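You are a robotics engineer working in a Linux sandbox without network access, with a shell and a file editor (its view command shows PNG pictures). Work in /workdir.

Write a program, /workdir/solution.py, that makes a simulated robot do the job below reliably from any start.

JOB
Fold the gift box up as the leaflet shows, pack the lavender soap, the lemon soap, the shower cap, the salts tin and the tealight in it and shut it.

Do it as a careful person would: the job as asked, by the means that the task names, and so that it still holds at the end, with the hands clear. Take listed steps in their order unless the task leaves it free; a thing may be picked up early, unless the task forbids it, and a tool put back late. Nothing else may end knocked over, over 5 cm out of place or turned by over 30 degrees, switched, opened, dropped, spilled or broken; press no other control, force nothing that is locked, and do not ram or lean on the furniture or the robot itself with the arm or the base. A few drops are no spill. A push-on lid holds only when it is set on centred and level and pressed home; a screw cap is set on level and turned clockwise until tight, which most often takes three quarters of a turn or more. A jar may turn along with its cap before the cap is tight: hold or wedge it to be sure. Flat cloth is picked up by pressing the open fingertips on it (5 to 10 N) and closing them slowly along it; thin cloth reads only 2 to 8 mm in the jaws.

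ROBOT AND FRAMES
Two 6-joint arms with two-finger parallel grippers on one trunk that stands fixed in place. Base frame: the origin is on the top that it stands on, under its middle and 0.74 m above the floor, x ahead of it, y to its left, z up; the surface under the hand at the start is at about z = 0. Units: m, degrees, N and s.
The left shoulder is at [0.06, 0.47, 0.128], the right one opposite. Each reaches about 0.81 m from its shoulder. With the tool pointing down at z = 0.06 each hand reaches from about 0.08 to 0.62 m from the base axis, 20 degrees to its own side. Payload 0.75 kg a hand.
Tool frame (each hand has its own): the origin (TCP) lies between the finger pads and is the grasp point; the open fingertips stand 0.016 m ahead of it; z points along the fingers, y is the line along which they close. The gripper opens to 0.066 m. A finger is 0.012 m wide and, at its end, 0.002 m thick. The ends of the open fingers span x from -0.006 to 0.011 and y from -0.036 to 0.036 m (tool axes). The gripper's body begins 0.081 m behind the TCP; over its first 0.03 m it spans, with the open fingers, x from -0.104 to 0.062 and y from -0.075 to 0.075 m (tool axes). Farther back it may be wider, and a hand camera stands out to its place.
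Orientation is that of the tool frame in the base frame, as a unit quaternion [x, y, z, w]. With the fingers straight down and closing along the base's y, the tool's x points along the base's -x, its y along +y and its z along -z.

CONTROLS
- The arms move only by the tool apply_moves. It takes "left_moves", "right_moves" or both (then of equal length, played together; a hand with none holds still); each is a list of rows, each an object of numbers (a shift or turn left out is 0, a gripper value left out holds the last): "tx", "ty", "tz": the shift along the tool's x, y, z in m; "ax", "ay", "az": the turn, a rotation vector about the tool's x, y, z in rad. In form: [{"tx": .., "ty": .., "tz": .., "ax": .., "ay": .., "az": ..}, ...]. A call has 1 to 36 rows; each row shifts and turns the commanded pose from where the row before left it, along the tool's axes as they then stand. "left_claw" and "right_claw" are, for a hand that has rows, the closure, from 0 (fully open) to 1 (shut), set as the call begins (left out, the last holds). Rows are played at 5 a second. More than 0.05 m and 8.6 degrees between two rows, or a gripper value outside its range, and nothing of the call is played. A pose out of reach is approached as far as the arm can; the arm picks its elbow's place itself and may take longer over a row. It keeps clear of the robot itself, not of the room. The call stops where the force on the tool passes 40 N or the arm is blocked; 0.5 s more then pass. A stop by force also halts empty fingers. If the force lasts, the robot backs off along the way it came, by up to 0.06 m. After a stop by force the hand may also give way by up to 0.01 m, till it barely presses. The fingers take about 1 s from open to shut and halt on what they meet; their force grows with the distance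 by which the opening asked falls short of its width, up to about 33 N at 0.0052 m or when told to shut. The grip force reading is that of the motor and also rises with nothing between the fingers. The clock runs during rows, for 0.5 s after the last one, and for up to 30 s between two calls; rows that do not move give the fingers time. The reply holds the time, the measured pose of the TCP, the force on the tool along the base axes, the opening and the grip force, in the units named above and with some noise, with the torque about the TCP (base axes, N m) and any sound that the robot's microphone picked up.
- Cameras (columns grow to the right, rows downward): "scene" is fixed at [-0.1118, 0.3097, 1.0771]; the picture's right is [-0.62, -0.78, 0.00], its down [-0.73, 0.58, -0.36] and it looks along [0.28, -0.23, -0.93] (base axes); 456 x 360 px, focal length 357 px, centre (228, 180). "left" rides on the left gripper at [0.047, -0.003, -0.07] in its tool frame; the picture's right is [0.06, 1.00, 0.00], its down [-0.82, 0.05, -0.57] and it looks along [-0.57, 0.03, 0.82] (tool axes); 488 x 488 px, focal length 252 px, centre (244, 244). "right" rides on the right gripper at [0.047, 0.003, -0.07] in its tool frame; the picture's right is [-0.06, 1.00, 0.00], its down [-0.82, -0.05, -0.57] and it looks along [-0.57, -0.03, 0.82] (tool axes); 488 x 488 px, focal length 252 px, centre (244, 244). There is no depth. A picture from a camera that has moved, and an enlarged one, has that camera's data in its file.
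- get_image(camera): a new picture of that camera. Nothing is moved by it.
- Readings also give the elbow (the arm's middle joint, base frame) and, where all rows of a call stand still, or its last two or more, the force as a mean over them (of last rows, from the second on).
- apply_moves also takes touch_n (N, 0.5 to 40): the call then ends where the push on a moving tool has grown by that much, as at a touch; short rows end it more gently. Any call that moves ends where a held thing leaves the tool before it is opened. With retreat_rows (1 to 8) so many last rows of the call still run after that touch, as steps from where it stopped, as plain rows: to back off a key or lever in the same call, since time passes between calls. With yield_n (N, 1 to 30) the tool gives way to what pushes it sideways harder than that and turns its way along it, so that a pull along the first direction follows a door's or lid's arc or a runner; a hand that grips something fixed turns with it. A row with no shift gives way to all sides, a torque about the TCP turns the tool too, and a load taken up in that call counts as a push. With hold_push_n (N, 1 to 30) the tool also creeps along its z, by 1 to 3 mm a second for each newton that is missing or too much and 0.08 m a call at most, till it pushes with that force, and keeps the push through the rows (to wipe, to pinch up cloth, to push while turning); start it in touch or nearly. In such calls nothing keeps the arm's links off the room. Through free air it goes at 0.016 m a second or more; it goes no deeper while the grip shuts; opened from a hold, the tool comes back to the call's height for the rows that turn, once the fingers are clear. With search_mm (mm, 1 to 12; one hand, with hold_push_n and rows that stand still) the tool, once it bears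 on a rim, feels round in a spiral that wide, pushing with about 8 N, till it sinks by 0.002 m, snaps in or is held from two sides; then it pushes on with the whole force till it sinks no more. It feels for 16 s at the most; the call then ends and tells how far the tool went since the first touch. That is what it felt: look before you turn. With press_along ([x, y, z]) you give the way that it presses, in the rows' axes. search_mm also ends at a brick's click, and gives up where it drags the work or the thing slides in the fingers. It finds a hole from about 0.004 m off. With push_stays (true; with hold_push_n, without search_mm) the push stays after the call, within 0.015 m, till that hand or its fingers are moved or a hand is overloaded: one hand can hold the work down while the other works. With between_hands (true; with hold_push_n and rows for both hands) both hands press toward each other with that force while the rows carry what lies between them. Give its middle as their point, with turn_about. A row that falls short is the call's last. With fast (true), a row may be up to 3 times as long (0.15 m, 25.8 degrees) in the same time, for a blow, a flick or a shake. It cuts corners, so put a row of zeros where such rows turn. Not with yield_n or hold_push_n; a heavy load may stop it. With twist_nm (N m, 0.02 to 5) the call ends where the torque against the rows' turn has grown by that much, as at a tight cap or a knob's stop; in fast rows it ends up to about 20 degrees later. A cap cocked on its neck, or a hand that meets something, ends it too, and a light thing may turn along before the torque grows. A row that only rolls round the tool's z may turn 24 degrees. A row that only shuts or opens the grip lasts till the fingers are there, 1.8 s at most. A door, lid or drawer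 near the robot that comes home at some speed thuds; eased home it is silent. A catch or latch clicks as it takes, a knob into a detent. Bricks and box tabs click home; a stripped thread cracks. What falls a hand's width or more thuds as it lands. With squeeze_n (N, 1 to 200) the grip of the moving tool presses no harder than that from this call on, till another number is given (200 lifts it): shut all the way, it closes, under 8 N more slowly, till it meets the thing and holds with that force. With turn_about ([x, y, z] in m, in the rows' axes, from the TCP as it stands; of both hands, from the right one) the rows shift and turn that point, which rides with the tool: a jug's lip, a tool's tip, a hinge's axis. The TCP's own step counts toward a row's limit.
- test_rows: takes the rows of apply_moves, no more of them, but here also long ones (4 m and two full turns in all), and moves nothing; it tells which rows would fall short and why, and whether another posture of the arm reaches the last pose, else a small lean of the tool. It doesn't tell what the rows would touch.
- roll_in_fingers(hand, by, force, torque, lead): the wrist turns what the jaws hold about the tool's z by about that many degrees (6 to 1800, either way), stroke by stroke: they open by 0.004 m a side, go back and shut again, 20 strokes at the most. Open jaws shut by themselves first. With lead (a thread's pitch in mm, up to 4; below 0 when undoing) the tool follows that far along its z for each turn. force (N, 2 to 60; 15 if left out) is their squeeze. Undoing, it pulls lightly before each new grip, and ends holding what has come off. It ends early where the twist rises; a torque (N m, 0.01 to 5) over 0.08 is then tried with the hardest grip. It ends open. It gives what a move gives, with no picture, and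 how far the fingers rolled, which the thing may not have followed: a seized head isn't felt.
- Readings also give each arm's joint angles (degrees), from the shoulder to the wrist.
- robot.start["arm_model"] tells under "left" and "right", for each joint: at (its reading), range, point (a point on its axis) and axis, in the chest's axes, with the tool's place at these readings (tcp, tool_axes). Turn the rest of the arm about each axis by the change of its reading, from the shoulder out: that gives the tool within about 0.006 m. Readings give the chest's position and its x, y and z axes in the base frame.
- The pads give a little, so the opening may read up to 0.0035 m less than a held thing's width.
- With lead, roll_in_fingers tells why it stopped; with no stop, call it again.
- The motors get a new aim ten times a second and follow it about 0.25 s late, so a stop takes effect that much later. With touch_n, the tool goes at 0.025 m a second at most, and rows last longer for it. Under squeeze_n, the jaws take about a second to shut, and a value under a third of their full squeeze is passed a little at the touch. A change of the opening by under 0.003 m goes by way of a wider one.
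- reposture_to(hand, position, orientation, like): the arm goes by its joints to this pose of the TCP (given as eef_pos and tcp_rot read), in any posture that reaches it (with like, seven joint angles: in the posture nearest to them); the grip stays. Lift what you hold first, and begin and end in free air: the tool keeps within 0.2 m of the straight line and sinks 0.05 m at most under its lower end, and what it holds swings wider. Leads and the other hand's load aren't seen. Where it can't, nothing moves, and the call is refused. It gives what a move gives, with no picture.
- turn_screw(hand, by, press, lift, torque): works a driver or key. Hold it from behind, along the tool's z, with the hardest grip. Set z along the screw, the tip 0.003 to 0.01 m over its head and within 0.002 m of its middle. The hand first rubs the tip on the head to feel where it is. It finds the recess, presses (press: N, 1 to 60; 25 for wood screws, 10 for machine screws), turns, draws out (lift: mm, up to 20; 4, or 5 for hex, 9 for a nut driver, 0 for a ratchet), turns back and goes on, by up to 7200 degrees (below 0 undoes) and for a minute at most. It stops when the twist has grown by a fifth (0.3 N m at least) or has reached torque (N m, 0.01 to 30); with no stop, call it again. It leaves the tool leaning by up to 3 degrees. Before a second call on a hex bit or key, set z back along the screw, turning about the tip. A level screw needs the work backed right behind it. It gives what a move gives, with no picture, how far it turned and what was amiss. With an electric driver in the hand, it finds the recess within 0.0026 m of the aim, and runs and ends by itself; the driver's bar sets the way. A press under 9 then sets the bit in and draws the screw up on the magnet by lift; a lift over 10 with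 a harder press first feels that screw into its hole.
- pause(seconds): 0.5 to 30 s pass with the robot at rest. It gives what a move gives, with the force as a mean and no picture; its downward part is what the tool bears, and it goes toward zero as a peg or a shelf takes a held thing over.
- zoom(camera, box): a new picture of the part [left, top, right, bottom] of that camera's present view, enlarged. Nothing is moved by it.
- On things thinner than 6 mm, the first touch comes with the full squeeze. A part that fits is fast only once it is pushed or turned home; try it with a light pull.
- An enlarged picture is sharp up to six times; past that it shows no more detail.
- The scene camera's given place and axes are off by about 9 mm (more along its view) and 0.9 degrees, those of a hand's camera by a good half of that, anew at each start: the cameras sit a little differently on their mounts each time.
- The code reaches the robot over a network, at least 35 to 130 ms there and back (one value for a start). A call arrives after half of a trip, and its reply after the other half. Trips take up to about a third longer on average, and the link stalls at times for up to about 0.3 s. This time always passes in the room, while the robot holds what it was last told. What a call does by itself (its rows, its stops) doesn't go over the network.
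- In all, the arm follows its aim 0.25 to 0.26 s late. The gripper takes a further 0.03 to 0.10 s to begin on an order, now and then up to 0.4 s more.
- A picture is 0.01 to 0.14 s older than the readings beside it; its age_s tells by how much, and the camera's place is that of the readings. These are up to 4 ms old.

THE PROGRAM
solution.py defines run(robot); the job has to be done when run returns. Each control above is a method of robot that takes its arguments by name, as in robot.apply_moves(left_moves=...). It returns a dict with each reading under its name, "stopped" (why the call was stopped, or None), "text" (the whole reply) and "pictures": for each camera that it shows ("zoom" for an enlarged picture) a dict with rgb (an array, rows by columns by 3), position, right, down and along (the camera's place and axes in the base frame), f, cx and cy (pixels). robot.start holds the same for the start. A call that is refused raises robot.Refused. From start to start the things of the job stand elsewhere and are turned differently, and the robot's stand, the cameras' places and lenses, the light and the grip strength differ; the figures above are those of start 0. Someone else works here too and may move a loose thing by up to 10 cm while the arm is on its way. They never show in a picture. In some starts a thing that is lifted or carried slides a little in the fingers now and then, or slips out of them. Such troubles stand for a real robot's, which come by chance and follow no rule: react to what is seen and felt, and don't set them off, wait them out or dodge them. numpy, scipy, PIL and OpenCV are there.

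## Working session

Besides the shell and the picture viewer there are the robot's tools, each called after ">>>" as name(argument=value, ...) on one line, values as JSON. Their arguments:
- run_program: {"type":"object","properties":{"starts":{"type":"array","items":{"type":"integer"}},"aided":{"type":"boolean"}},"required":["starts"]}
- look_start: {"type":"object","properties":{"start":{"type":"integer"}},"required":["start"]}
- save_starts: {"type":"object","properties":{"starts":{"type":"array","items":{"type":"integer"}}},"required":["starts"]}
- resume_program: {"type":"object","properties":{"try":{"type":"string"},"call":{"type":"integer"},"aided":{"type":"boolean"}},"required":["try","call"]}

Start 0 reads:
t: 0.0
left_eef_pos: [0.3972, 0.4704, 0.2596]
left_tcp_rot: [0.0, 1.0, 0.0, -0.004]
left_force: [-0.1, 0.5, -1.4]
left_ft_torque: [0.0, 0.01, -0.04]
left_grip_width: 0.0658
left_gripper_force: 0.0
left_joint angles: [-0.1, -3.7, 0.0, 88.3, 0.0, 95.9, -0.2]
left_elbow: [0.099, 0.4704, 0.4296]
right_eef_pos: [0.2988, -0.3572, 0.2633]
right_tcp_rot: [0.0, 1.0, -0.002, -0.001]
right_force: [0.8, -0.5, 0.0]
right_ft_torque: [0.01, 0.0, -0.02]
right_grip_width: 0.0659
right_gripper_force: 0.0
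right_joint angles: [25.4, -17.5, 0.0, 101.6, -0.1, 96.2, 25.3]
right_elbow: [0.0307, -0.4836, 0.4326]
chest position: [0.0001, 0.0001, 0.128]
chest axes: [[1.0, -0.0002, 0.0], [0.0002, 1.0, 0.0], [0.0, 0.0, 1.0]]
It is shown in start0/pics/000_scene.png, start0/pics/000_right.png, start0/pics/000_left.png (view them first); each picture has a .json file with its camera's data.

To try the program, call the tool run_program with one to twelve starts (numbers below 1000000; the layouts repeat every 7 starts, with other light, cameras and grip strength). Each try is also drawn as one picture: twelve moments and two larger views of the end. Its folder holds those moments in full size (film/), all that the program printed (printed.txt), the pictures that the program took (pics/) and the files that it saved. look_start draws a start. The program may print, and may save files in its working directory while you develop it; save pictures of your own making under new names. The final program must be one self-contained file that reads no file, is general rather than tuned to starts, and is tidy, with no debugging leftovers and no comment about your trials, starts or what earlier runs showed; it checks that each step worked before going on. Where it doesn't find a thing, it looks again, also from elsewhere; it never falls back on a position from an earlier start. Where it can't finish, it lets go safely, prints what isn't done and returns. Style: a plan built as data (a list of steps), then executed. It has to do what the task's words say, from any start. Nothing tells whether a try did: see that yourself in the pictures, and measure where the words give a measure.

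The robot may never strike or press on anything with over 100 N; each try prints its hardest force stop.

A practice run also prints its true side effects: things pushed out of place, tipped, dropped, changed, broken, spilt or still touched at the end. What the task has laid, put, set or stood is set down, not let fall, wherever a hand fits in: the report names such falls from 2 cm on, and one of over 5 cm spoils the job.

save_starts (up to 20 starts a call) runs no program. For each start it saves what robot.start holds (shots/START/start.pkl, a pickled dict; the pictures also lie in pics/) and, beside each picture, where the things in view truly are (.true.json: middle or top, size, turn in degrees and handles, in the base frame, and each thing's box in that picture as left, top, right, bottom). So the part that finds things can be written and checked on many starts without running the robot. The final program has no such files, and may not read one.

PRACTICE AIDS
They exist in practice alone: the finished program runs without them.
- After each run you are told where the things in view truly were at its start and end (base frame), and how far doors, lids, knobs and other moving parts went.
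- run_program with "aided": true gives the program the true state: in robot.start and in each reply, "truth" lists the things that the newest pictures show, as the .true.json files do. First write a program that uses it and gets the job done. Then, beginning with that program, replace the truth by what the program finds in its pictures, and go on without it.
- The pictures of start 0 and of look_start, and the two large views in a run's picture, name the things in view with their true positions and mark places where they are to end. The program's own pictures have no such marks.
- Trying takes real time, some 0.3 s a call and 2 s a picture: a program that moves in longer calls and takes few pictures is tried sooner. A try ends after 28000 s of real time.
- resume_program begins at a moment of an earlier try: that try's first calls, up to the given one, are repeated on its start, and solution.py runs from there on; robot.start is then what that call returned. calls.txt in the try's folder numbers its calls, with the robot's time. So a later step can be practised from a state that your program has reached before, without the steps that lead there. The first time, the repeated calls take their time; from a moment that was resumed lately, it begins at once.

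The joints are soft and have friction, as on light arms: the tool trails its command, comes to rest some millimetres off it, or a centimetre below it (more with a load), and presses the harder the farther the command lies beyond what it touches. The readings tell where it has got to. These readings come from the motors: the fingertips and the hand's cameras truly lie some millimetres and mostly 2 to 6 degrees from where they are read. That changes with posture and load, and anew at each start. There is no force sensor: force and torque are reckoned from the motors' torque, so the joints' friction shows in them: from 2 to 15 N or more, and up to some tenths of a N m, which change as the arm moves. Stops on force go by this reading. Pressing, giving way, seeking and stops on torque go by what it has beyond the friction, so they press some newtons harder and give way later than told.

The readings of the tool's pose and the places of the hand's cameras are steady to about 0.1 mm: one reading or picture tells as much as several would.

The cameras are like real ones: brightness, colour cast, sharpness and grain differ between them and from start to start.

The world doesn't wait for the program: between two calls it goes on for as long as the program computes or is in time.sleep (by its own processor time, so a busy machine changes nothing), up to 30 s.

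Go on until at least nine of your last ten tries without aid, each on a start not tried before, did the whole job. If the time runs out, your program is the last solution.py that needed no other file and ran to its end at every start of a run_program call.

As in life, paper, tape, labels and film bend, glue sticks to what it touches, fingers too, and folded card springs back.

```bash
cd /workdir && ls -laR . | head -50 && cat start0/pics/*.json; nproc; free -g; python3 -c "import numpy, scipy, cv2, PIL; print(numpy.__version__, scipy.__version__, cv2.__version__, PIL.__version__)"; python3 --version
```

```text
.:
total 16
drwxr-xr-x  4 agent agent 4096 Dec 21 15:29 .
drwxr-xr-x 22 root  root  4096 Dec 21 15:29 ..
drwxr-xr-x  2 agent agent 4096 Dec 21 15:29 pics
drwxr-xr-x  3 agent agent 4096 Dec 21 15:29 start0

./pics:
total 8
drwxr-xr-x 2 agent agent 4096 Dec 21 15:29 .
drwxr-xr-x 4 agent agent 4096 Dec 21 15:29 ..

./start0:
total 12
drwxr-xr-x 3 agent agent 4096 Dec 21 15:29 .
drwxr-xr-x 4 agent agent 4096 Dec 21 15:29 ..
drwxr-xr-x 2 agent agent 4096 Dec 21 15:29 pics

./start0/pics:
total 780
drwxr-xr-x 2 agent agent   4096 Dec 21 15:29 .
drwxr-xr-x 3 agent agent   4096 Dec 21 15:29 ..
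-rw-r--r-- 1 agent agent    198 Jan  1  1970 000_left.json
-rw-r--r-- 1 agent agent 254095 Jan  1  1970 000_left.png
-rw-r--r-- 1 agent agent    201 Jan  1  1970 000_right.json
-rw-r--r-- 1 agent agent 250178 Jan  1  1970 000_right.png
-rw-r--r-- 1 agent agent    200 Jan  1  1970 000_scene.json
-rw-r--r-- 1 agent agent 262529 Jan  1  1970 000_scene.png
{"position": [0.3496, 0.4673, 0.3301], "right": [-0.0604, 0.9982, 0.0004], "down": [0.8219, 0.0495, 0.5674], "along": [0.5663, 0.0346, -0.8234], "f": 251.9, "cx": 244.0, "cy": 244.0, "age_s": 0.056}{"position": [0.2505, -0.3536, 0.3338], "right": [0.0588, 0.9982, -0.0031], "down": [0.8178, -0.0464, 0.5735], "along": [0.5724, -0.0363, -0.8191], "f": 251.9, "cx": 244.0, "cy": 244.0, "age_s": 0.036}{"position": [-0.1118, 0.3097, 1.0771], "right": [-0.6226, -0.7826, 0.0], "down": [-0.7289, 0.5798, -0.3641], "along": [0.2849, -0.2266, -0.9314], "f": 356.7, "cx": 228.0, "cy": 180.0, "age_s": 0.058}2
               total        used        free      shared  buff/cache   available
Mem:               3           0           3           0           0           3
Swap:              0           0           0
2.3.5 1.16.1 4.12.0 12.3.0
Python 3.13.15
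```

View /workdir/start0/pics/000_scene.png

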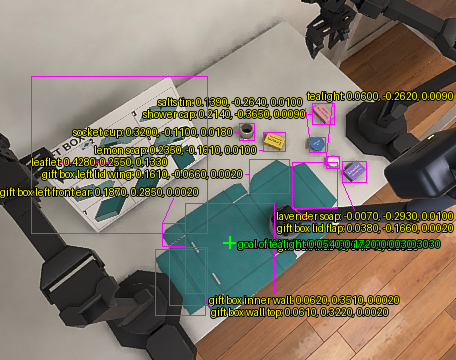

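View /workdir/start0/pics/000_right.png

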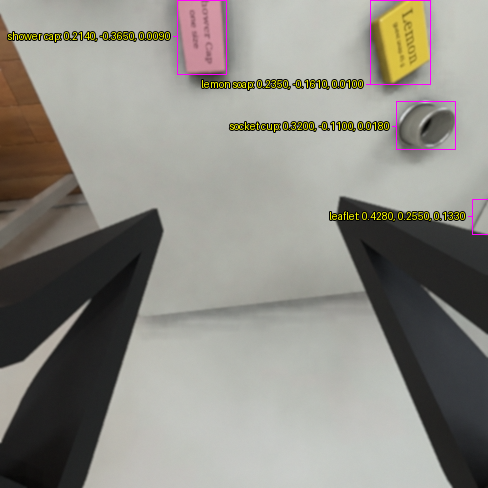

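View /workdir/start0/pics/000_left.png

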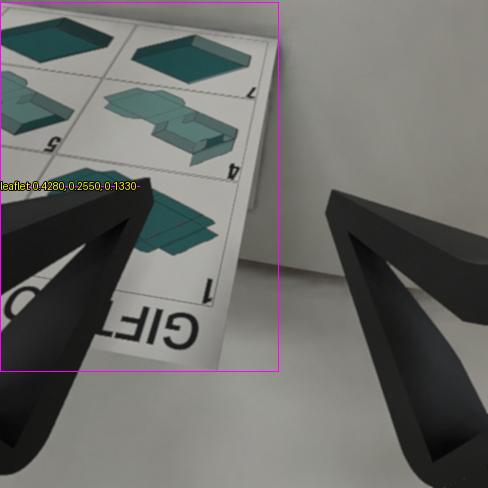

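>>> save_starts(starts=[0,1,2,3,4,5,6,7,8,9,10,11,12,13])

```text
shots/0: start.pkl, pics/000_scene.true.json, pics/000_right.true.json, pics/000_left.true.json
shots/1: start.pkl, pics/000_scene.true.json, pics/000_right.true.json, pics/000_left.true.json
shots/2: start.pkl, pics/000_scene.true.json, pics/000_right.true.json, pics/000_left.true.json
shots/3: start.pkl, pics/000_scene.true.json, pics/000_right.true.json, pics/000_left.true.json
shots/4: start.pkl, pics/000_scene.true.json, pics/000_right.true.json, pics/000_left.true.json
shots/5: start.pkl, pics/000_scene.true.json, pics/000_right.true.json, pics/000_left.true.json
shots/6: start.pkl, pics/000_scene.true.json, pics/000_right.true.json, pics/000_left.true.json
shots/7: start.pkl, pics/000_scene.true.json, pics/000_right.true.json, pics/000_left.true.json
shots/8: start.pkl, pics/000_scene.true.json, pics/000_right.true.json, pics/000_left.true.json
shots/9: start.pkl, pics/000_scene.true.json, pics/000_right.true.json, pics/000_left.true.json
shots/10: start.pkl, pics/000_scene.true.json, pics/000_right.true.json, pics/000_left.true.json
shots/11: start.pkl, pics/000_scene.true.json, pics/000_right.true.json, pics/000_left.true.json
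shots/12: start.pkl, pics/000_scene.true.json, pics/000_right.true.json, pics/000_left.true.json
shots/13: start.pkl, pics/000_scene.true.json, pics/000_right.true.json, pics/000_left.true.json
```

>>> look_start(start=1)

```text
t: 0.0
left_eef_pos: [0.3195, 0.3916, 0.2397]
left_tcp_rot: [0.0, 1.0, 0.001, -0.005]
left_force: [-0.6, 0.0, 0.3]
left_ft_torque: [-0.01, -0.01, -0.02]
left_grip_width: 0.066
left_gripper_force: 0.0
left_joint angles: [16.7, -16.3, 0.0, 105.0, 0.1, 91.9, 16.7]
left_elbow: [0.0316, 0.4793, 0.4344]
right_eef_pos: [0.3957, -0.4697, 0.2048]
right_tcp_rot: [0.0, 1.0, -0.001, -0.005]
right_force: [-0.9, -0.8, -0.6]
right_ft_torque: [-0.02, -0.04, 0.0]
right_grip_width: 0.0658
right_gripper_force: 0.0
right_joint angles: [0.1, -3.9, 0.0, 99.0, -0.1, 85.5, 0.1]
right_elbow: [0.0993, -0.4714, 0.4318]
chest position: [0.0001, -0.0001, 0.128]
chest axes: [[1.0, 0.0, 0.0], [0.0, 1.0, 0.0], [0.0, 0.0, 1.0]]
pictures: runs/002_start1/pics/000_scene.png, runs/002_start1/pics/000_right.png, runs/002_start1/pics/000_left.png
```

```bash
cd /workdir && ls -R shots/0; cat shots/0/pics/000_scene.true.json; python3 -c "
import pickle
d=pickle.load(open('shots/0/start.pkl','rb'))
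for k,v in d.items():
    if k=='pictures':
        for c,p in v.items(): print(c,{kk:(vv.shape if hasattr(vv,'shape') and vv.ndim>1 else vv) for kk,vv in p.items()})
    else: print(k,':',v)
"
```

```text
shots/0:
pics
start.pkl

shots/0/pics:
000_left.json
000_left.png
000_left.true.json
000_right.json
000_right.png
000_right.true.json
000_scene.json
000_scene.png
000_scene.true.json
{"time_s": 0.0, "things": [{"name": "gift box", "centre": [0.054, 0.174, 0.002], "size": [0.203, 0.183, 0.003], "yaw": 177.0, "tilt": 0, "foot_top_z": [0.0, 0.003], "box": [185, 203, 274, 293]}, {"name": "lavender soap", "centre": [-0.007, -0.293, 0.01], "size": [0.062, 0.042, 0.02], "yaw": -89.0, "tilt": 0, "foot_top_z": [0.0, 0.02], "box": [342, 161, 366, 182]}, {"name": "gift box inside", "top": [0.054, 0.172, 0.003], "size": [0.176, 0.146], "yaw": 177.0}, {"name": "lemon soap", "centre": [0.235, -0.161, 0.01], "size": [0.062, 0.042, 0.02], "yaw": 27.0, "tilt": 0, "foot_top_z": [0.0, 0.02], "box": [263, 132, 285, 151]}, {"name": "shower cap", "centre": [0.214, -0.365, 0.009], "size": [0.068, 0.04, 0.018], "yaw": -2.0, "tilt": 0, "foot_top_z": [0.0, 0.018], "box": [312, 103, 334, 124]}, {"name": "salts tin", "centre": [0.139, -0.264, 0.01], "size": [0.05, 0.05, 0.02], "yaw": -96.0, "tilt": 0, "foot_top_z": [0.0, 0.02], "box": [309, 137, 325, 152]}, {"name": "tealight", "centre": [0.06, -0.262, 0.009], "size": [0.038, 0.038, 0.018], "yaw": -76.0, "tilt": 0, "foot_top_z": [0.0, 0.018], "box": [326, 156, 339, 168]}, {"name": "leaflet", "centre": [0.428, 0.255, 0.133], "size": [0.42, 0.193, 0.265], "yaw": -89.0, "tilt": 0, "foot_top_z": [0.0, 0.265], "box": [31, 76, 207, 233]}, {"name": "socket cup", "centre": [0.32, -0.11, 0.018], "size": [0.052, 0.052, 0.036], "yaw": -98.0, "tilt": 0, "foot_top_z":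 [0.0, 0.036], "box": [239, 123, 254, 140]}, {"name": "gift box left front ear", "centre": [0.187, 0.285, 0.002], "handles": [[0.178, 0.308, 0.002]], "moves": "turns", "axis": [1.0, -0.05, 0.0], "pivot": [0.186, 0.256, 0.002], "now": -0.0, "shut_open": [90.0, 0.0], "box": [162, 223, 185, 246]}, {"name": "gift box left lid wing", "centre": [0.161, -0.066, 0.002], "handles": [[0.176, -0.079, 0.002]], "moves": "turns", "axis": [-0.05, -1.0, 0.0], "pivot": [0.14, -0.062, 0.002], "now": 0.0, "shut_open": [90.0, 0.0], "box": [249, 159, 289, 193]}, {"name": "gift box lid flap", "centre": [0.038, -0.166, 0.002], "handles": [[0.037, -0.181, 0.002]], "moves": "turns", "axis": [-1.0, 0.05, 0.0], "pivot": [0.039, -0.144, 0.002], "now": 0.0, "shut_open": [90.0, 0.0], "box": [292, 162, 337, 208]}, {"name": "gift box inner wall", "centre": [0.062, 0.351, 0.002], "handles": [[0.063, 0.369, 0.002]], "moves": "turns", "axis": [1.0, -0.05, 0.0], "pivot": [0.061, 0.325, 0.002], "now": -0.0, "shut_open": [90.0, 0.0], "box": [155, 249, 205, 315]}, {"name": "gift box wall top", "centre": [0.061, 0.322, 0.002], "moves": "turns", "axis": [1.0, -0.05, 0.0], "pivot": [0.06, 0.318, 0.002], "now": -0.0, "shut_open": [90.0, 0.0], "box": [169, 247, 207, 305]}]}stopped : None
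text : t: 0.0
left_eef_pos: [0.3972, 0.4704, 0.2596]
left_tcp_rot: [0.0, 1.0, 0.0, -0.004]
left_force: [-0.1, 0.5, -1.4]
left_ft_torque: [0.0, 0.01, -0.04]
left_grip_width: 0.0658
left_gripper_force: 0.0
left_joint angles: [-0.1, -3.7, 0.0, 88.3, 0.0, 95.9, -0.2]
left_elbow: [0.099, 0.4704, 0.4296]
right_eef_pos: [0.2988, -0.3572, 0.2633]
right_tcp_rot: [0.0, 1.0, -0.002, -0.001]
right_force: [0.8, -0.5, 0.0]
right_ft_torque: [0.01, 0.0, -0.02]
right_grip_width: 0.0659
right_gripper_force: 0.0
right_joint angles: [25.4, -17.5, 0.0, 101.6, -0.1, 96.2, 25.3]
right_elbow: [0.0307, -0.4836, 0.4326]
chest position: [0.0001, 0.0001, 0.128]
chest axes: [[1.0, -0.0002, 0.0], [0.0002, 1.0, 0.0], [0.0, 0.0, 1.0]]
t : 0.0
left_eef_pos : [0.3972, 0.4704, 0.2596]
left_tcp_rot : [0.0, 1.0, 0.0, -0.004]
left_force : [-0.1, 0.5, -1.4]
left_ft_torque : [0.0, 0.01, -0.04]
left_grip_width : 0.0658
left_gripper_force : 0.0
left_joint angles : [-0.1, -3.7, 0.0, 88.3, 0.0, 95.9, -0.2]
left_elbow : [0.099, 0.4704, 0.4296]
right_eef_pos : [0.2988, -0.3572, 0.2633]
right_tcp_rot : [0.0, 1.0, -0.002, -0.001]
right_force : [0.8, -0.5, 0.0]
right_ft_torque : [0.01, 0.0, -0.02]
right_grip_width : 0.0659
right_gripper_force : 0.0
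right_joint angles : [25.4, -17.5, 0.0, 101.6, -0.1, 96.2, 25.3]
right_elbow : [0.0307, -0.4836, 0.4326]
chest position : [0.0001, 0.0001, 0.128]
chest axes : [[1.0, -0.0002, 0.0], [0.0002, 1.0, 0.0], [0.0, 0.0, 1.0]]
scene {'position': array([-0.1118,  0.3097,  1.0771]), 'right': array([-0.6226, -0.7826,  0.    ]), 'down': array([-0.7289,  0.5798, -0.3641]), 'along': array([ 0.2849, -0.2266, -0.9314]), 'f': 356.7, 'cx': 228.0, 'cy': 180.0, 'age_s': 0.058, 'rgb': (360, 456, 3)}
right {'position': array([ 0.2505, -0.3536,  0.3338]), 'right': array([ 0.0588,  0.9982, -0.0031]), 'down': array([ 0.8178, -0.0464,  0.5735]), 'along': array([ 0.5724, -0.0363, -0.8191]), 'f': 251.9, 'cx': 244.0, 'cy': 244.0, 'age_s': 0.036, 'rgb': (488, 488, 3)}
left {'position': array([0.3496, 0.4673, 0.3301]), 'right': array([-6.040e-02,  9.982e-01,  4.000e-04]), 'down': array([0.8219, 0.0495, 0.5674]), 'along': array([ 0.5663,  0.0346, -0.8234]), 'f': 251.9, 'cx': 244.0, 'cy': 244.0, 'age_s': 0.056, 'rgb': (488, 488, 3)}
arm_model : {'left': {'at': [-0.13, -3.67, 0.0, 88.32, 0.05, 95.94, -0.15], 'range': [[-175.0, 175.0], [-104.0, 70.0], [0.0, 0.0], [2.0, 178.0], [-175.0, 175.0], [-105.0, 126.0], [-175.0, 175.0]], 'point': [[0.06, 0.47, -0.048], [0.06, 0.47, 0.0], [0.06, 0.47, 0.0], [0.1002, 0.4701, 0.3032], [0.2993, 0.4705, 0.3219], [0.3989, 0.4707, 0.3312], [0.3978, 0.4706, 0.2265]], 'axis': [[0.0, 0.0, -1.0], [-0.0022, 1.0, 0.0], [0.0, 0.0, 0.0], [-0.0022, 1.0, 0.0], [-0.9956, -0.0022, -0.0932], [-0.0021, 1.0, -0.0009], [0.0103, 0.0009, 0.9999]], 'slides': [False, False, False, False, False, False, False], 'tcp': [0.3969, 0.4706, 0.1315], 'tool_axes': [[-1.0, -0.0002, 0.0095], [-0.0002, 1.0, -0.0009], [-0.0095, -0.0009, -1.0]]}, 'right': {'at': [25.35, -17.52, 0.0, 101.62, -0.12, 96.15, 25.26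], 'range': [[-175.0, 175.0], [-104.0, 70.0], [0.0, 0.0], [2.0, 178.0], [-175.0, 175.0], [-105.0, 126.0], [-175.0, 175.0]], 'point': [[0.06, -0.47, -0.048], [0.06, -0.47, 0.0], [0.06, -0.47, 0.0], [0.0297, -0.4844, 0.304], [0.2095, -0.3992, 0.3246], [0.2994, -0.3566, 0.3349], [0.2991, -0.357, 0.2301]], 'axis': [[0.0, 0.0, 1.0], [-0.4282, 0.9037, 0.0], [0.0, 0.0, 0.0], [-0.4282, 0.9037, 0.0], [0.8989, 0.4259, 0.1028], [-0.428, 0.9038, -0.0021], [-0.0031, -0.0038, -1.0]], 'slides': [False, False, False, False, False, False, False], 'tcp': [0.2988, -0.3574, 0.1351], 'tool_axes': [[-1.0, -0.0006, 0.0023], [-0.0006, 1.0, -0.0038], [-0.0023, -0.0038, -1.0]]}}
```

View /workdir/runs/002_start1/pics/000_scene.png

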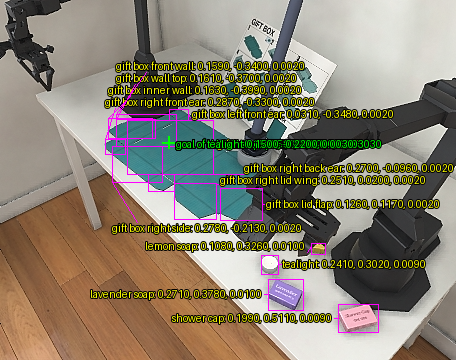

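```bash
cd /workdir && mkdir -p tmp && python3 -c "
import pickle, numpy as np, cv2, json
ims=[]
for s in range(14):
    d=pickle.load(open(f'shots/{s}/start.pkl','rb'))
    p=d['pictures']['scene']
    print(s,p['rgb'].shape,p['position'],p['along'],p['f'], d['left_eef_pos'], d['right_eef_pos'], d['chest position'], d['arm_model']['left']['point'][1], d['pictures']['left']['rgb'].shape, d['pictures']['left']['f'])
    im=cv2.resize(p['rgb'],(912,720),interpolation=cv2.INTER_CUBIC)
    ims.append(im)
for k in range(0,8,4):
    m=np.vstack([np.hstack(ims[k:k+2]),np.hstack(ims[k+2:k+4])])
    cv2.imwrite(f'tmp/sc{k}.png',m[:,:,::-1])
for s in range(7):
    print('---',s)
    seen={}
    for c in ['scene','left','right']:
        for t in json.load(open(f'shots/{s}/pics/000_{c}.true.json'))['things']:
            seen[t['name']]=t
    for n,t in seen.items():
        t=dict(t); t.pop('box',None); t.pop('name'); t.pop('foot_top_z',None); t.pop('moves',None)
        print(n,t)
"
```

```text
0 (360, 456, 3) [-0.1118  0.3097  1.0771] [ 0.2849 -0.2266 -0.9314] 356.7 [0.3972, 0.4704, 0.2596] [0.2988, -0.3572, 0.2633] [0.0001, 0.0001, 0.128] [0.06, 0.47, 0.0] (488, 488, 3) 251.9
1 (360, 456, 3) [0.6698 0.6589 0.7698] [-0.4839 -0.5545 -0.677 ] 400.4 [0.3195, 0.3916, 0.2397] [0.3957, -0.4697, 0.2048] [0.0001, -0.0001, 0.128] [0.06, 0.47, 0.0] (488, 488, 3) 251.9
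2 (360, 456, 3) [-0.1163 -0.0576  1.1142] [ 0.2016 -0.0109 -0.9794] 371.8 [0.2902, -0.0095, 0.2051] [0.3746, -0.4101, 0.3091] [0.0001, -0.0001, 0.1279] [0.06, 0.47, 0.0] (488, 488, 3) 251.9
3 (360, 456, 3) [0.3682 0.4236 1.0446] [-0.1044 -0.2975 -0.949 ] 298.6 [0.2963, 0.4538, 0.2598] [0.2898, 0.0047, 0.2047] [-0.0, 0.0, 0.128] [0.06, 0.47, 0.0] (488, 488, 3) 251.9
4 (360, 456, 3) [0.4425 0.0312 1.1152] [-0.1548  0.0767 -0.985 ] 375.0 [0.3427, 0.4799, 0.3254] [0.396, -0.4698, 0.2043] [0.0002, -0.0, 0.1279] [0.06, 0.47, 0.0] (488, 488, 3) 251.9
5 (360, 456, 3) [-0.0564  0.1979  1.0554] [ 0.2178 -0.2174 -0.9515] 371.2 [0.29, -0.0108, 0.2044] [0.2957, -0.2962, 0.3243] [0.0, -0.0002, 0.1281] [0.06, 0.47, 0.0] (488, 488, 3) 251.9
6 (360, 456, 3) [ 0.3644 -0.1316  1.1228] [-0.0999  0.1786 -0.9788] 363.2 [0.3114, 0.4008, 0.3236] [0.3956, -0.4694, 0.2045] [-0.0001, 0.0002, 0.1282] [0.06, 0.47, 0.0] (488, 488, 3) 251.9
7 (360, 456, 3) [-0.3494  0.6869  0.7252] [ 0.5118 -0.6083 -0.6067] 354.5 [0.3958, 0.4703, 0.2044] [0.3089, -0.428, 0.3367] [0.0, 0.0001, 0.128] [0.06, 0.47, 0.0] (488, 488, 3) 251.9
8 (360, 456, 3) [ 0.4851 -0.1262  1.1031] [-0.2536  0.1833 -0.9498] 356.0 [0.2995, 0.4293, 0.2769] [0.3957, -0.4696, 0.2047] [0.0001, -0.0001, 0.1281] [0.06, 0.47, 0.0] (488, 488, 3) 251.9
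9 (360, 456, 3) [-0.1619  0.1382  1.1262] [ 0.266  -0.1025 -0.9585] 349.2 [0.3962, 0.4693, 0.2047] [0.3192, -0.3237, 0.2975] [-0.0, -0.0001, 0.128] [0.06, 0.47, 0.0] (488, 488, 3) 251.9
10 (360, 456, 3) [ 0.5344 -0.0681  1.4331] [-0.2037  0.1235 -0.9712] 476.8 [0.2838, 0.308, 0.3073] [0.2901, 0.0021, 0.2045] [0.0001, -0.0, 0.128] [0.06, 0.47, 0.0] (488, 488, 3) 251.9
11 (360, 456, 3) [ 0.3851 -0.2268  1.0926] [-0.0894  0.2295 -0.9692] 358.2 [0.3373, 0.3358, 0.2847] [0.396, -0.4699, 0.2045] [-0.0002, -0.0001, 0.1281] [0.06, 0.47, 0.0] (488, 488, 3) 251.9
12 (360, 456, 3) [-0.1325  0.2814  1.103 ] [ 0.3055 -0.2617 -0.9155] 348.0 [0.3958, 0.4704, 0.2258] [0.3844, -0.4288, 0.2295] [0.0001, -0.0001, 0.1282] [0.06, 0.47, 0.0] (488, 488, 3) 251.9
13 (360, 456, 3) [0.5532 0.1609 1.044 ] [-0.2927 -0.1289 -0.9475] 339.8 [0.3299, 0.3602, 0.3009] [0.29, 0.0016, 0.2045] [-0.0001, -0.0001, 0.1281] [0.06, 0.47, 0.0] (488, 488, 3) 251.9
--- 0
gift box {'centre': [0.054, 0.174, 0.002], 'size': [0.203, 0.183, 0.003], 'yaw': 177.0, 'tilt': 0}
lavender soap {'centre': [-0.007, -0.293, 0.01], 'size': [0.062, 0.042, 0.02], 'yaw': -89.0, 'tilt': 0}
gift box inside {'top': [0.054, 0.172, 0.003], 'size': [0.176, 0.146], 'yaw': 177.0}
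lemon soap {'centre': [0.235, -0.161, 0.01], 'size': [0.062, 0.042, 0.02], 'yaw': 27.0, 'tilt': 0}
shower cap {'centre': [0.214, -0.365, 0.009], 'size': [0.068, 0.04, 0.018], 'yaw': -2.0, 'tilt': 0}
salts tin {'centre': [0.139, -0.264, 0.01], 'size': [0.05, 0.05, 0.02], 'yaw': -96.0, 'tilt': 0}
tealight {'centre': [0.06, -0.262, 0.009], 'size': [0.038, 0.038, 0.018], 'yaw': -76.0, 'tilt': 0}
leaflet {'centre': [0.428, 0.255, 0.133], 'size': [0.42, 0.193, 0.265], 'yaw': -89.0, 'tilt': 0}
socket cup {'centre': [0.32, -0.11, 0.018], 'size': [0.052, 0.052, 0.036], 'yaw': -98.0, 'tilt': 0}
gift box left front ear {'centre': [0.187, 0.285, 0.002], 'handles': [[0.178, 0.308, 0.002]], 'axis': [1.0, -0.05, 0.0], 'pivot': [0.186, 0.256, 0.002], 'now': -0.0, 'shut_open': [90.0, 0.0]}
gift box left lid wing {'centre': [0.161, -0.066, 0.002], 'handles': [[0.176, -0.079, 0.002]], 'axis': [-0.05, -1.0, 0.0], 'pivot': [0.14, -0.062, 0.002], 'now': 0.0, 'shut_open': [90.0, 0.0]}
gift box lid flap {'centre': [0.038, -0.166, 0.002], 'handles': [[0.037, -0.181, 0.002]], 'axis': [-1.0, 0.05, 0.0], 'pivot': [0.039, -0.144, 0.002], 'now': 0.0, 'shut_open': [90.0, 0.0]}
gift box inner wall {'centre': [0.062, 0.351, 0.002], 'handles': [[0.063, 0.369, 0.002]], 'axis': [1.0, -0.05, 0.0], 'pivot': [0.061, 0.325, 0.002], 'now': -0.0, 'shut_open': [90.0, 0.0]}
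gift box wall top {'centre': [0.061, 0.322, 0.002], 'axis': [1.0, -0.05, 0.0], 'pivot': [0.06, 0.318, 0.002], 'now': -0.0, 'shut_open': [90.0, 0.0]}
--- 1
gift box {'centre': [0.151, -0.222, 0.002], 'size': [0.203, 0.183, 0.003], 'yaw': 4.0, 'tilt': 0}
lavender soap {'centre': [0.271, 0.378, 0.01], 'size': [0.062, 0.042, 0.02], 'yaw': 110.0, 'tilt': 0}
gift box inside {'top': [0.15, -0.22, 0.003], 'size': [0.176, 0.146], 'yaw': 4.0}
lemon soap {'centre': [0.108, 0.326, 0.01], 'size': [0.062, 0.042, 0.02], 'yaw': -141.0, 'tilt': 0}
shower cap {'centre': [0.199, 0.511, 0.009], 'size': [0.068, 0.04, 0.018], 'yaw': 153.0, 'tilt': 0}
tealight {'centre': [0.241, 0.302, 0.009], 'size': [0.038, 0.038, 0.018], 'yaw': 86.0, 'tilt': 0}
gift box right front ear {'centre': [0.287, -0.33, 0.002], 'handles': [[0.284, -0.353, 0.002]], 'axis': [-1.0, -0.07, 0.0], 'pivot': [0.285, -0.301, 0.002], 'now': -0.0, 'shut_open': [90.0, 0.0]}
gift box inner wall {'centre': [0.163, -0.399, 0.002], 'handles': [[0.164, -0.417, 0.002]], 'axis': [-1.0, -0.07, 0.0], 'pivot': [0.161, -0.373, 0.002], 'now': -0.0, 'shut_open': [90.0, 0.0]}
gift box wall top {'centre': [0.161, -0.37, 0.002], 'axis': [-1.0, -0.07, 0.0], 'pivot': [0.161, -0.366, 0.002], 'now': -0.0, 'shut_open': [90.0, 0.0]}
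gift box front wall {'centre': [0.159, -0.34, 0.002], 'axis': [-1.0, -0.07, 0.0], 'pivot': [0.157, -0.314, 0.002], 'now': -0.0, 'shut_open': [90.0, 0.0]}
gift box right side {'centre': [0.278, -0.213, 0.002], 'axis': [0.07, -1.0, 0.0], 'pivot': [0.252, -0.215, 0.002], 'now': 0.0, 'shut_open': [90.0, 0.0]}
gift box lid flap {'centre': [0.126, 0.117, 0.002], 'handles': [[0.125, 0.132, 0.002]], 'axis': [1.0, 0.07, 0.0], 'pivot': [0.128, 0.095, 0.002], 'now': 0.0, 'shut_open': [90.0, 0.0]}
gift box left front ear {'centre': [0.031, -0.348, 0.002], 'handles': [[0.043, -0.37, 0.002]], 'axis': [-1.0, -0.07, 0.0], 'pivot': [0.028, -0.319, 0.002], 'now': -0.0, 'shut_open': [90.0, 0.0]}
gift box right lid wing {'centre': [0.251, 0.02, 0.002], 'handles': [[0.267, 0.034, 0.002]], 'axis': [0.07, -1.0, 0.0], 'pivot': [0.231, 0.015, 0.002], 'now': 0.0, 'shut_open': [90.0, 0.0]}
gift box right back ear {'centre': [0.27, -0.096, 0.002], 'handles': [[0.264, -0.074, 0.002]], 'axis': [1.0, 0.07, 0.0], 'pivot': [0.273, -0.125, 0.002], 'now': 0.0, 'shut_open': [90.0, 0.0]}
--- 2
gift box {'centre': [0.076, 0.246, 0.002], 'size': [0.203, 0.183, 0.003], 'yaw': 147.0, 'tilt': 0}
lavender soap {'centre': [0.069, -0.32, 0.01], 'size': [0.062, 0.042, 0.02], 'yaw': -84.0, 'tilt': 0}
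gift box inside {'top': [0.075, 0.245, 0.003], 'size': [0.176, 0.146], 'yaw': 147.0}
lemon soap {'centre': [0.124, -0.169, 0.01], 'size': [0.062, 0.042, 0.02], 'yaw': 20.0, 'tilt': 0}
shower cap {'centre': [0.216, -0.44, 0.009], 'size': [0.068, 0.04, 0.018], 'yaw': -2.0, 'tilt': 0}
salts tin {'centre': [0.205, -0.09, 0.01], 'size': [0.05, 0.05, 0.02], 'yaw': -101.0, 'tilt': 0}
tealight {'centre': [0.041, -0.141, 0.009], 'size': [0.038, 0.038, 0.018], 'yaw': -80.0, 'tilt': 0}
socket cup {'centre': [0.32, -0.11, 0.018], 'size': [0.052, 0.052, 0.036], 'yaw': -98.0, 'tilt': 0}
gift box left back ear {'centre': [0.121, 0.078, 0.002], 'handles': [[0.1, 0.065, 0.002]], 'axis': [-0.84, 0.54, 0.0], 'pivot': [0.137, 0.102, 0.002], 'now': 0.0, 'shut_open': [90.0, 0.0]}
gift box left side {'centre': [0.184, 0.177, 0.002], 'axis': [-0.54, -0.84, 0.0], 'pivot': [0.162, 0.191, 0.002], 'now': 0.0, 'shut_open': [90.0, 0.0]}
gift box left lid wing {'centre': [0.049, -0.015, 0.002], 'handles': [[0.056, -0.034, 0.002]], 'axis': [-0.54, -0.84, 0.0], 'pivot': [0.033, -0.001, 0.002], 'now': 0.0, 'shut_open': [90.0, 0.0]}
leaflet {'centre': [0.457, 0.246, 0.133], 'size': [0.42, 0.193, 0.265], 'yaw': -92.0, 'tilt': 0}
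gift box left front ear {'centre': [0.247, 0.276, 0.002], 'handles': [[0.251, 0.301, 0.002]], 'axis': [0.84, -0.54, 0.0], 'pivot': [0.232, 0.251, 0.002], 'now': -0.0, 'shut_open': [90.0, 0.0]}
gift box back wall {'centre': [0.012, 0.147, 0.002], 'axis': [-0.84, 0.54, 0.0], 'pivot': [0.027, 0.169, 0.002], 'now': -0.0, 'shut_open': [90.0, 0.0]}
gift box lid {'centre': [-0.048, 0.051, 0.002], 'axis': [-0.84, 0.54, 0.0], 'pivot': [-0.002, 0.124, 0.002], 'now': -0.0, 'shut_open': [90.0, 0.0]}
gift box front wall {'centre': [0.14, 0.346, 0.002], 'axis': [0.84, -0.54, 0.0], 'pivot': [0.126, 0.323, 0.002], 'now': -0.0, 'shut_open': [90.0, 0.0]}
--- 3
gift box {'centre': [0.202, -0.157, 0.002], 'size': [0.203, 0.183, 0.003], 'yaw': -30.0, 'tilt': 0}
lavender soap {'centre': [0.126, 0.351, 0.01], 'size': [0.062, 0.042, 0.02], 'yaw': 108.0, 'tilt': 0}
gift box inside {'top': [0.203, -0.155, 0.003], 'size': [0.176, 0.146], 'yaw': -30.0}
lemon soap {'centre': [0.159, 0.256, 0.01], 'size': [0.062, 0.042, 0.02], 'yaw': -164.0, 'tilt': 0}
shower cap {'centre': [0.273, 0.477, 0.009], 'size': [0.068, 0.04, 0.018], 'yaw': 134.0, 'tilt': 0}
salts tin {'centre': [0.063, 0.103, 0.01], 'size': [0.05, 0.05, 0.02], 'yaw': 71.0, 'tilt': 0}
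tealight {'centre': [0.319, 0.234, 0.009], 'size': [0.038, 0.038, 0.018], 'yaw': 76.0, 'tilt': 0}
gift box lid {'centre': [0.318, 0.043, 0.002], 'axis': [0.86, -0.5, 0.0], 'pivot': [0.275, -0.032, 0.002], 'now': 0.0, 'shut_open': [90.0, 0.0]}
gift box back wall {'centre': [0.262, -0.055, 0.002], 'axis': [0.86, -0.5, 0.0], 'pivot': [0.248, -0.078, 0.002], 'now': -0.0, 'shut_open': [90.0, 0.0]}
gift box left lid wing {'centre': [0.218, 0.105, 0.002], 'handles': [[0.211, 0.124, 0.002]], 'axis': [0.5, 0.86, 0.0], 'pivot': [0.235, 0.092, 0.002], 'now': 0.0, 'shut_open': [90.0, 0.0]}
gift box right lid wing {'centre': [0.422, -0.013, 0.002], 'handles': [[0.442, -0.011, 0.002]], 'axis': [-0.5, -0.86, 0.0], 'pivot': [0.402, -0.006, 0.002], 'now': 0.0, 'shut_open': [90.0, 0.0]}
gift box left back ear {'centre': [0.151, 0.009, 0.002], 'handles': [[0.171, 0.023, 0.002]], 'axis': [0.86, -0.5, 0.0], 'pivot': [0.135, -0.016, 0.002], 'now': 0.0, 'shut_open': [90.0, 0.0]}
gift box lid flap {'centre': [0.373, 0.137, 0.002], 'handles': [[0.38, 0.15, 0.002]], 'axis': [0.86, -0.5, 0.0], 'pivot': [0.362, 0.118, 0.002], 'now': 0.0, 'shut_open': [90.0, 0.0]}
gift box right back ear {'centre': [0.372, -0.12, 0.002], 'handles': [[0.38, -0.098, 0.002]], 'axis': [0.86, -0.5, 0.0], 'pivot': [0.358, -0.145, 0.002], 'now': 0.0, 'shut_open': [90.0, 0.0]}
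gift box left side {'centre': [0.091, -0.092, 0.002], 'axis': [0.5, 0.86, 0.0], 'pivot': [0.115, -0.106, 0.002], 'now': 0.0, 'shut_open': [90.0, 0.0]}
gift box right side {'centre': [0.313, -0.221, 0.002], 'axis': [-0.5, -0.86, 0.0], 'pivot': [0.29, -0.208, 0.002], 'now': 0.0, 'shut_open': [90.0, 0.0]}
--- 4
gift box {'centre': [0.229, -0.203, 0.002], 'size': [0.203, 0.183, 0.003], 'yaw': -8.0, 'tilt': 0}
lavender soap {'centre': [0.191, 0.353, 0.01], 'size': [0.062, 0.042, 0.02], 'yaw': 120.0, 'tilt': 0}
gift box inside {'top': [0.229, -0.201, 0.003], 'size': [0.176, 0.146], 'yaw': -8.0}
lemon soap {'centre': [0.132, 0.243, 0.01], 'size': [0.062, 0.042, 0.02], 'yaw': -162.0, 'tilt': 0}
shower cap {'centre': [0.236, 0.468, 0.009], 'size': [0.068, 0.04, 0.018], 'yaw': -178.0, 'tilt': 0}
salts tin {'centre': [0.221, 0.24, 0.01], 'size': [0.05, 0.05, 0.02], 'yaw': 62.0, 'tilt': 0}
tealight {'centre': [0.394, 0.271, 0.009], 'size': [0.038, 0.038, 0.018], 'yaw': 116.0, 'tilt': 0}
gift box right front ear {'centre': [0.339, -0.337, 0.002], 'handles': [[0.331, -0.359, 0.002]], 'axis': [-0.99, 0.14, 0.0], 'pivot': [0.344, -0.308, 0.002], 'now': -0.0, 'shut_open': [90.0, 0.0]}
gift box inner wall {'centre': [0.204, -0.379, 0.002], 'handles': [[0.201, -0.397, 0.002]], 'axis': [-0.99, 0.14, 0.0], 'pivot': [0.207, -0.353, 0.002], 'now': -0.0, 'shut_open': [90.0, 0.0]}
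gift box wall top {'centre': [0.208, -0.35, 0.002], 'axis': [-0.99, 0.14, 0.0], 'pivot': [0.208, -0.346, 0.002], 'now': -0.0, 'shut_open': [90.0, 0.0]}
gift box front wall {'centre': [0.212, -0.32, 0.002], 'axis': [-0.99, 0.14, 0.0], 'pivot': [0.216, -0.294, 0.002], 'now': -0.0, 'shut_open': [90.0, 0.0]}
gift box right side {'centre': [0.355, -0.221, 0.002], 'axis': [-0.14, -0.99, 0.0], 'pivot': [0.329, -0.217, 0.002], 'now': 0.0, 'shut_open': [90.0, 0.0]}
gift box left front ear {'centre': [0.085, -0.301, 0.002], 'handles': [[0.093, -0.325, 0.002]], 'axis': [-0.99, 0.14, 0.0], 'pivot': [0.089, -0.272, 0.002], 'now': -0.0, 'shut_open': [90.0, 0.0]}
gift box right back ear {'centre': [0.372, -0.105, 0.002], 'handles': [[0.371, -0.082, 0.002]], 'axis': [0.99, -0.14, 0.0], 'pivot': [0.369, -0.134, 0.002], 'now': 0.0, 'shut_open': [90.0, 0.0]}
--- 5
gift box {'centre': [0.124, 0.208, 0.002], 'size': [0.203, 0.183, 0.003], 'yaw': 151.0, 'tilt': 0}
lavender soap {'centre': [0.123, -0.231, 0.01], 'size': [0.062, 0.042, 0.02], 'yaw': -55.0, 'tilt': 0}
gift box inside {'top': [0.123, 0.206, 0.003], 'size': [0.176, 0.146], 'yaw': 151.0}
lemon soap {'centre': [0.263, -0.229, 0.01], 'size': [0.062, 0.042, 0.02], 'yaw': -5.0, 'tilt': 0}
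shower cap {'centre': [0.236, -0.352, 0.009], 'size': [0.068, 0.04, 0.018], 'yaw': 2.0, 'tilt': 0}
salts tin {'centre': [0.196, -0.109, 0.01], 'size': [0.05, 0.05, 0.02], 'yaw': -120.0, 'tilt': 0}
tealight {'centre': [0.018, -0.215, 0.009], 'size': [0.038, 0.038, 0.018], 'yaw': -128.0, 'tilt': 0}
socket cup {'centre': [0.32, -0.11, 0.018], 'size': [0.052, 0.052, 0.036], 'yaw': -98.0, 'tilt': 0}
gift box left back ear {'centre': [0.179, 0.043, 0.002], 'handles': [[0.159, 0.028, 0.002]], 'axis': [-0.88, 0.48, 0.0], 'pivot': [0.194, 0.068, 0.002], 'now': 0.0, 'shut_open': [90.0, 0.0]}
gift box left side {'centre': [0.236, 0.146, 0.002], 'axis': [-0.48, -0.88, 0.0], 'pivot': [0.213, 0.159, 0.002], 'now': 0.0, 'shut_open': [90.0, 0.0]}
gift box left lid wing {'centre': [0.113, -0.055, 0.002], 'handles': [[0.122, -0.073, 0.002]], 'axis': [-0.48, -0.88, 0.0], 'pivot': [0.097, -0.042, 0.002], 'now': 0.0, 'shut_open': [90.0, 0.0]}
leaflet {'centre': [0.462, 0.185, 0.133], 'size': [0.42, 0.193, 0.265], 'yaw': -82.0, 'tilt': 0}
gift box back wall {'centre': [0.067, 0.104, 0.002], 'axis': [-0.88, 0.48, 0.0], 'pivot': [0.08, 0.128, 0.002], 'now': -0.0, 'shut_open': [90.0, 0.0]}
gift box left front ear {'centre': [0.293, 0.249, 0.002], 'handles': [[0.295, 0.274, 0.002]], 'axis': [0.88, -0.48, 0.0], 'pivot': [0.279, 0.223, 0.002], 'now': -0.0, 'shut_open': [90.0, 0.0]}
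gift box lid {'centre': [0.012, 0.005, 0.002], 'axis': [-0.88, 0.48, 0.0], 'pivot': [0.054, 0.081, 0.002], 'now': 0.0, 'shut_open': [90.0, 0.0]}
gift box lid flap {'centre': [-0.04, -0.09, 0.002], 'handles': [[-0.048, -0.103, 0.002]], 'axis': [-0.88, 0.48, 0.0], 'pivot': [-0.03, -0.07, 0.002], 'now': 0.0, 'shut_open': [90.0, 0.0]}
--- 6
gift box {'centre': [0.168, -0.202, 0.002], 'size': [0.203, 0.183, 0.003], 'yaw': 2.0, 'tilt': 0}
lavender soap {'centre': [0.171, 0.356, 0.01], 'size': [0.062, 0.042, 0.02], 'yaw': 118.0, 'tilt': 0}
gift box inside {'top': [0.168, -0.2, 0.003], 'size': [0.176, 0.146], 'yaw': 2.0}
lemon soap {'centre': [0.089, 0.291, 0.01], 'size': [0.062, 0.042, 0.02], 'yaw': 177.0, 'tilt': 0}
shower cap {'centre': [0.256, 0.416, 0.009], 'size': [0.068, 0.04, 0.018], 'yaw': 179.0, 'tilt': 0}
salts tin {'centre': [0.187, 0.232, 0.01], 'size': [0.05, 0.05, 0.02], 'yaw': 62.0, 'tilt': 0}
tealight {'centre': [0.293, 0.212, 0.009], 'size': [0.038, 0.038, 0.018], 'yaw': 121.0, 'tilt': 0}
gift box right front ear {'centre': [0.3, -0.315, 0.002], 'handles': [[0.296, -0.338, 0.002]], 'axis': [-1.0, -0.03, 0.0], 'pivot': [0.3, -0.286, 0.002], 'now': -0.0, 'shut_open': [90.0, 0.0]}
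gift box inner wall {'centre': [0.174, -0.379, 0.002], 'handles': [[0.174, -0.397, 0.002]], 'axis': [-1.0, -0.03, 0.0], 'pivot': [0.173, -0.353, 0.002], 'now': -0.0, 'shut_open': [90.0, 0.0]}
gift box wall top {'centre': [0.173, -0.35, 0.002], 'axis': [-1.0, -0.03, 0.0], 'pivot': [0.173, -0.346, 0.002], 'now': -0.0, 'shut_open': [90.0, 0.0]}
gift box front wall {'centre': [0.172, -0.32, 0.002], 'axis': [-1.0, -0.03, 0.0], 'pivot': [0.171, -0.293, 0.002], 'now': -0.0, 'shut_open': [90.0, 0.0]}
gift box right side {'centre': [0.296, -0.198, 0.002], 'axis': [0.03, -1.0, 0.0], 'pivot': [0.27, -0.198, 0.002], 'now': 0.0, 'shut_open': [90.0, 0.0]}
gift box left front ear {'centre': [0.044, -0.323, 0.002], 'handles': [[0.055, -0.346, 0.002]], 'axis': [-1.0, -0.03, 0.0], 'pivot': [0.042, -0.294, 0.002], 'now': -0.0, 'shut_open': [90.0, 0.0]}
gift box lid flap {'centre': [0.157, 0.138, 0.002], 'handles': [[0.157, 0.153, 0.002]], 'axis': [1.0, 0.03, 0.0], 'pivot': [0.158, 0.116, 0.002], 'now': 0.0, 'shut_open': [90.0, 0.0]}
```

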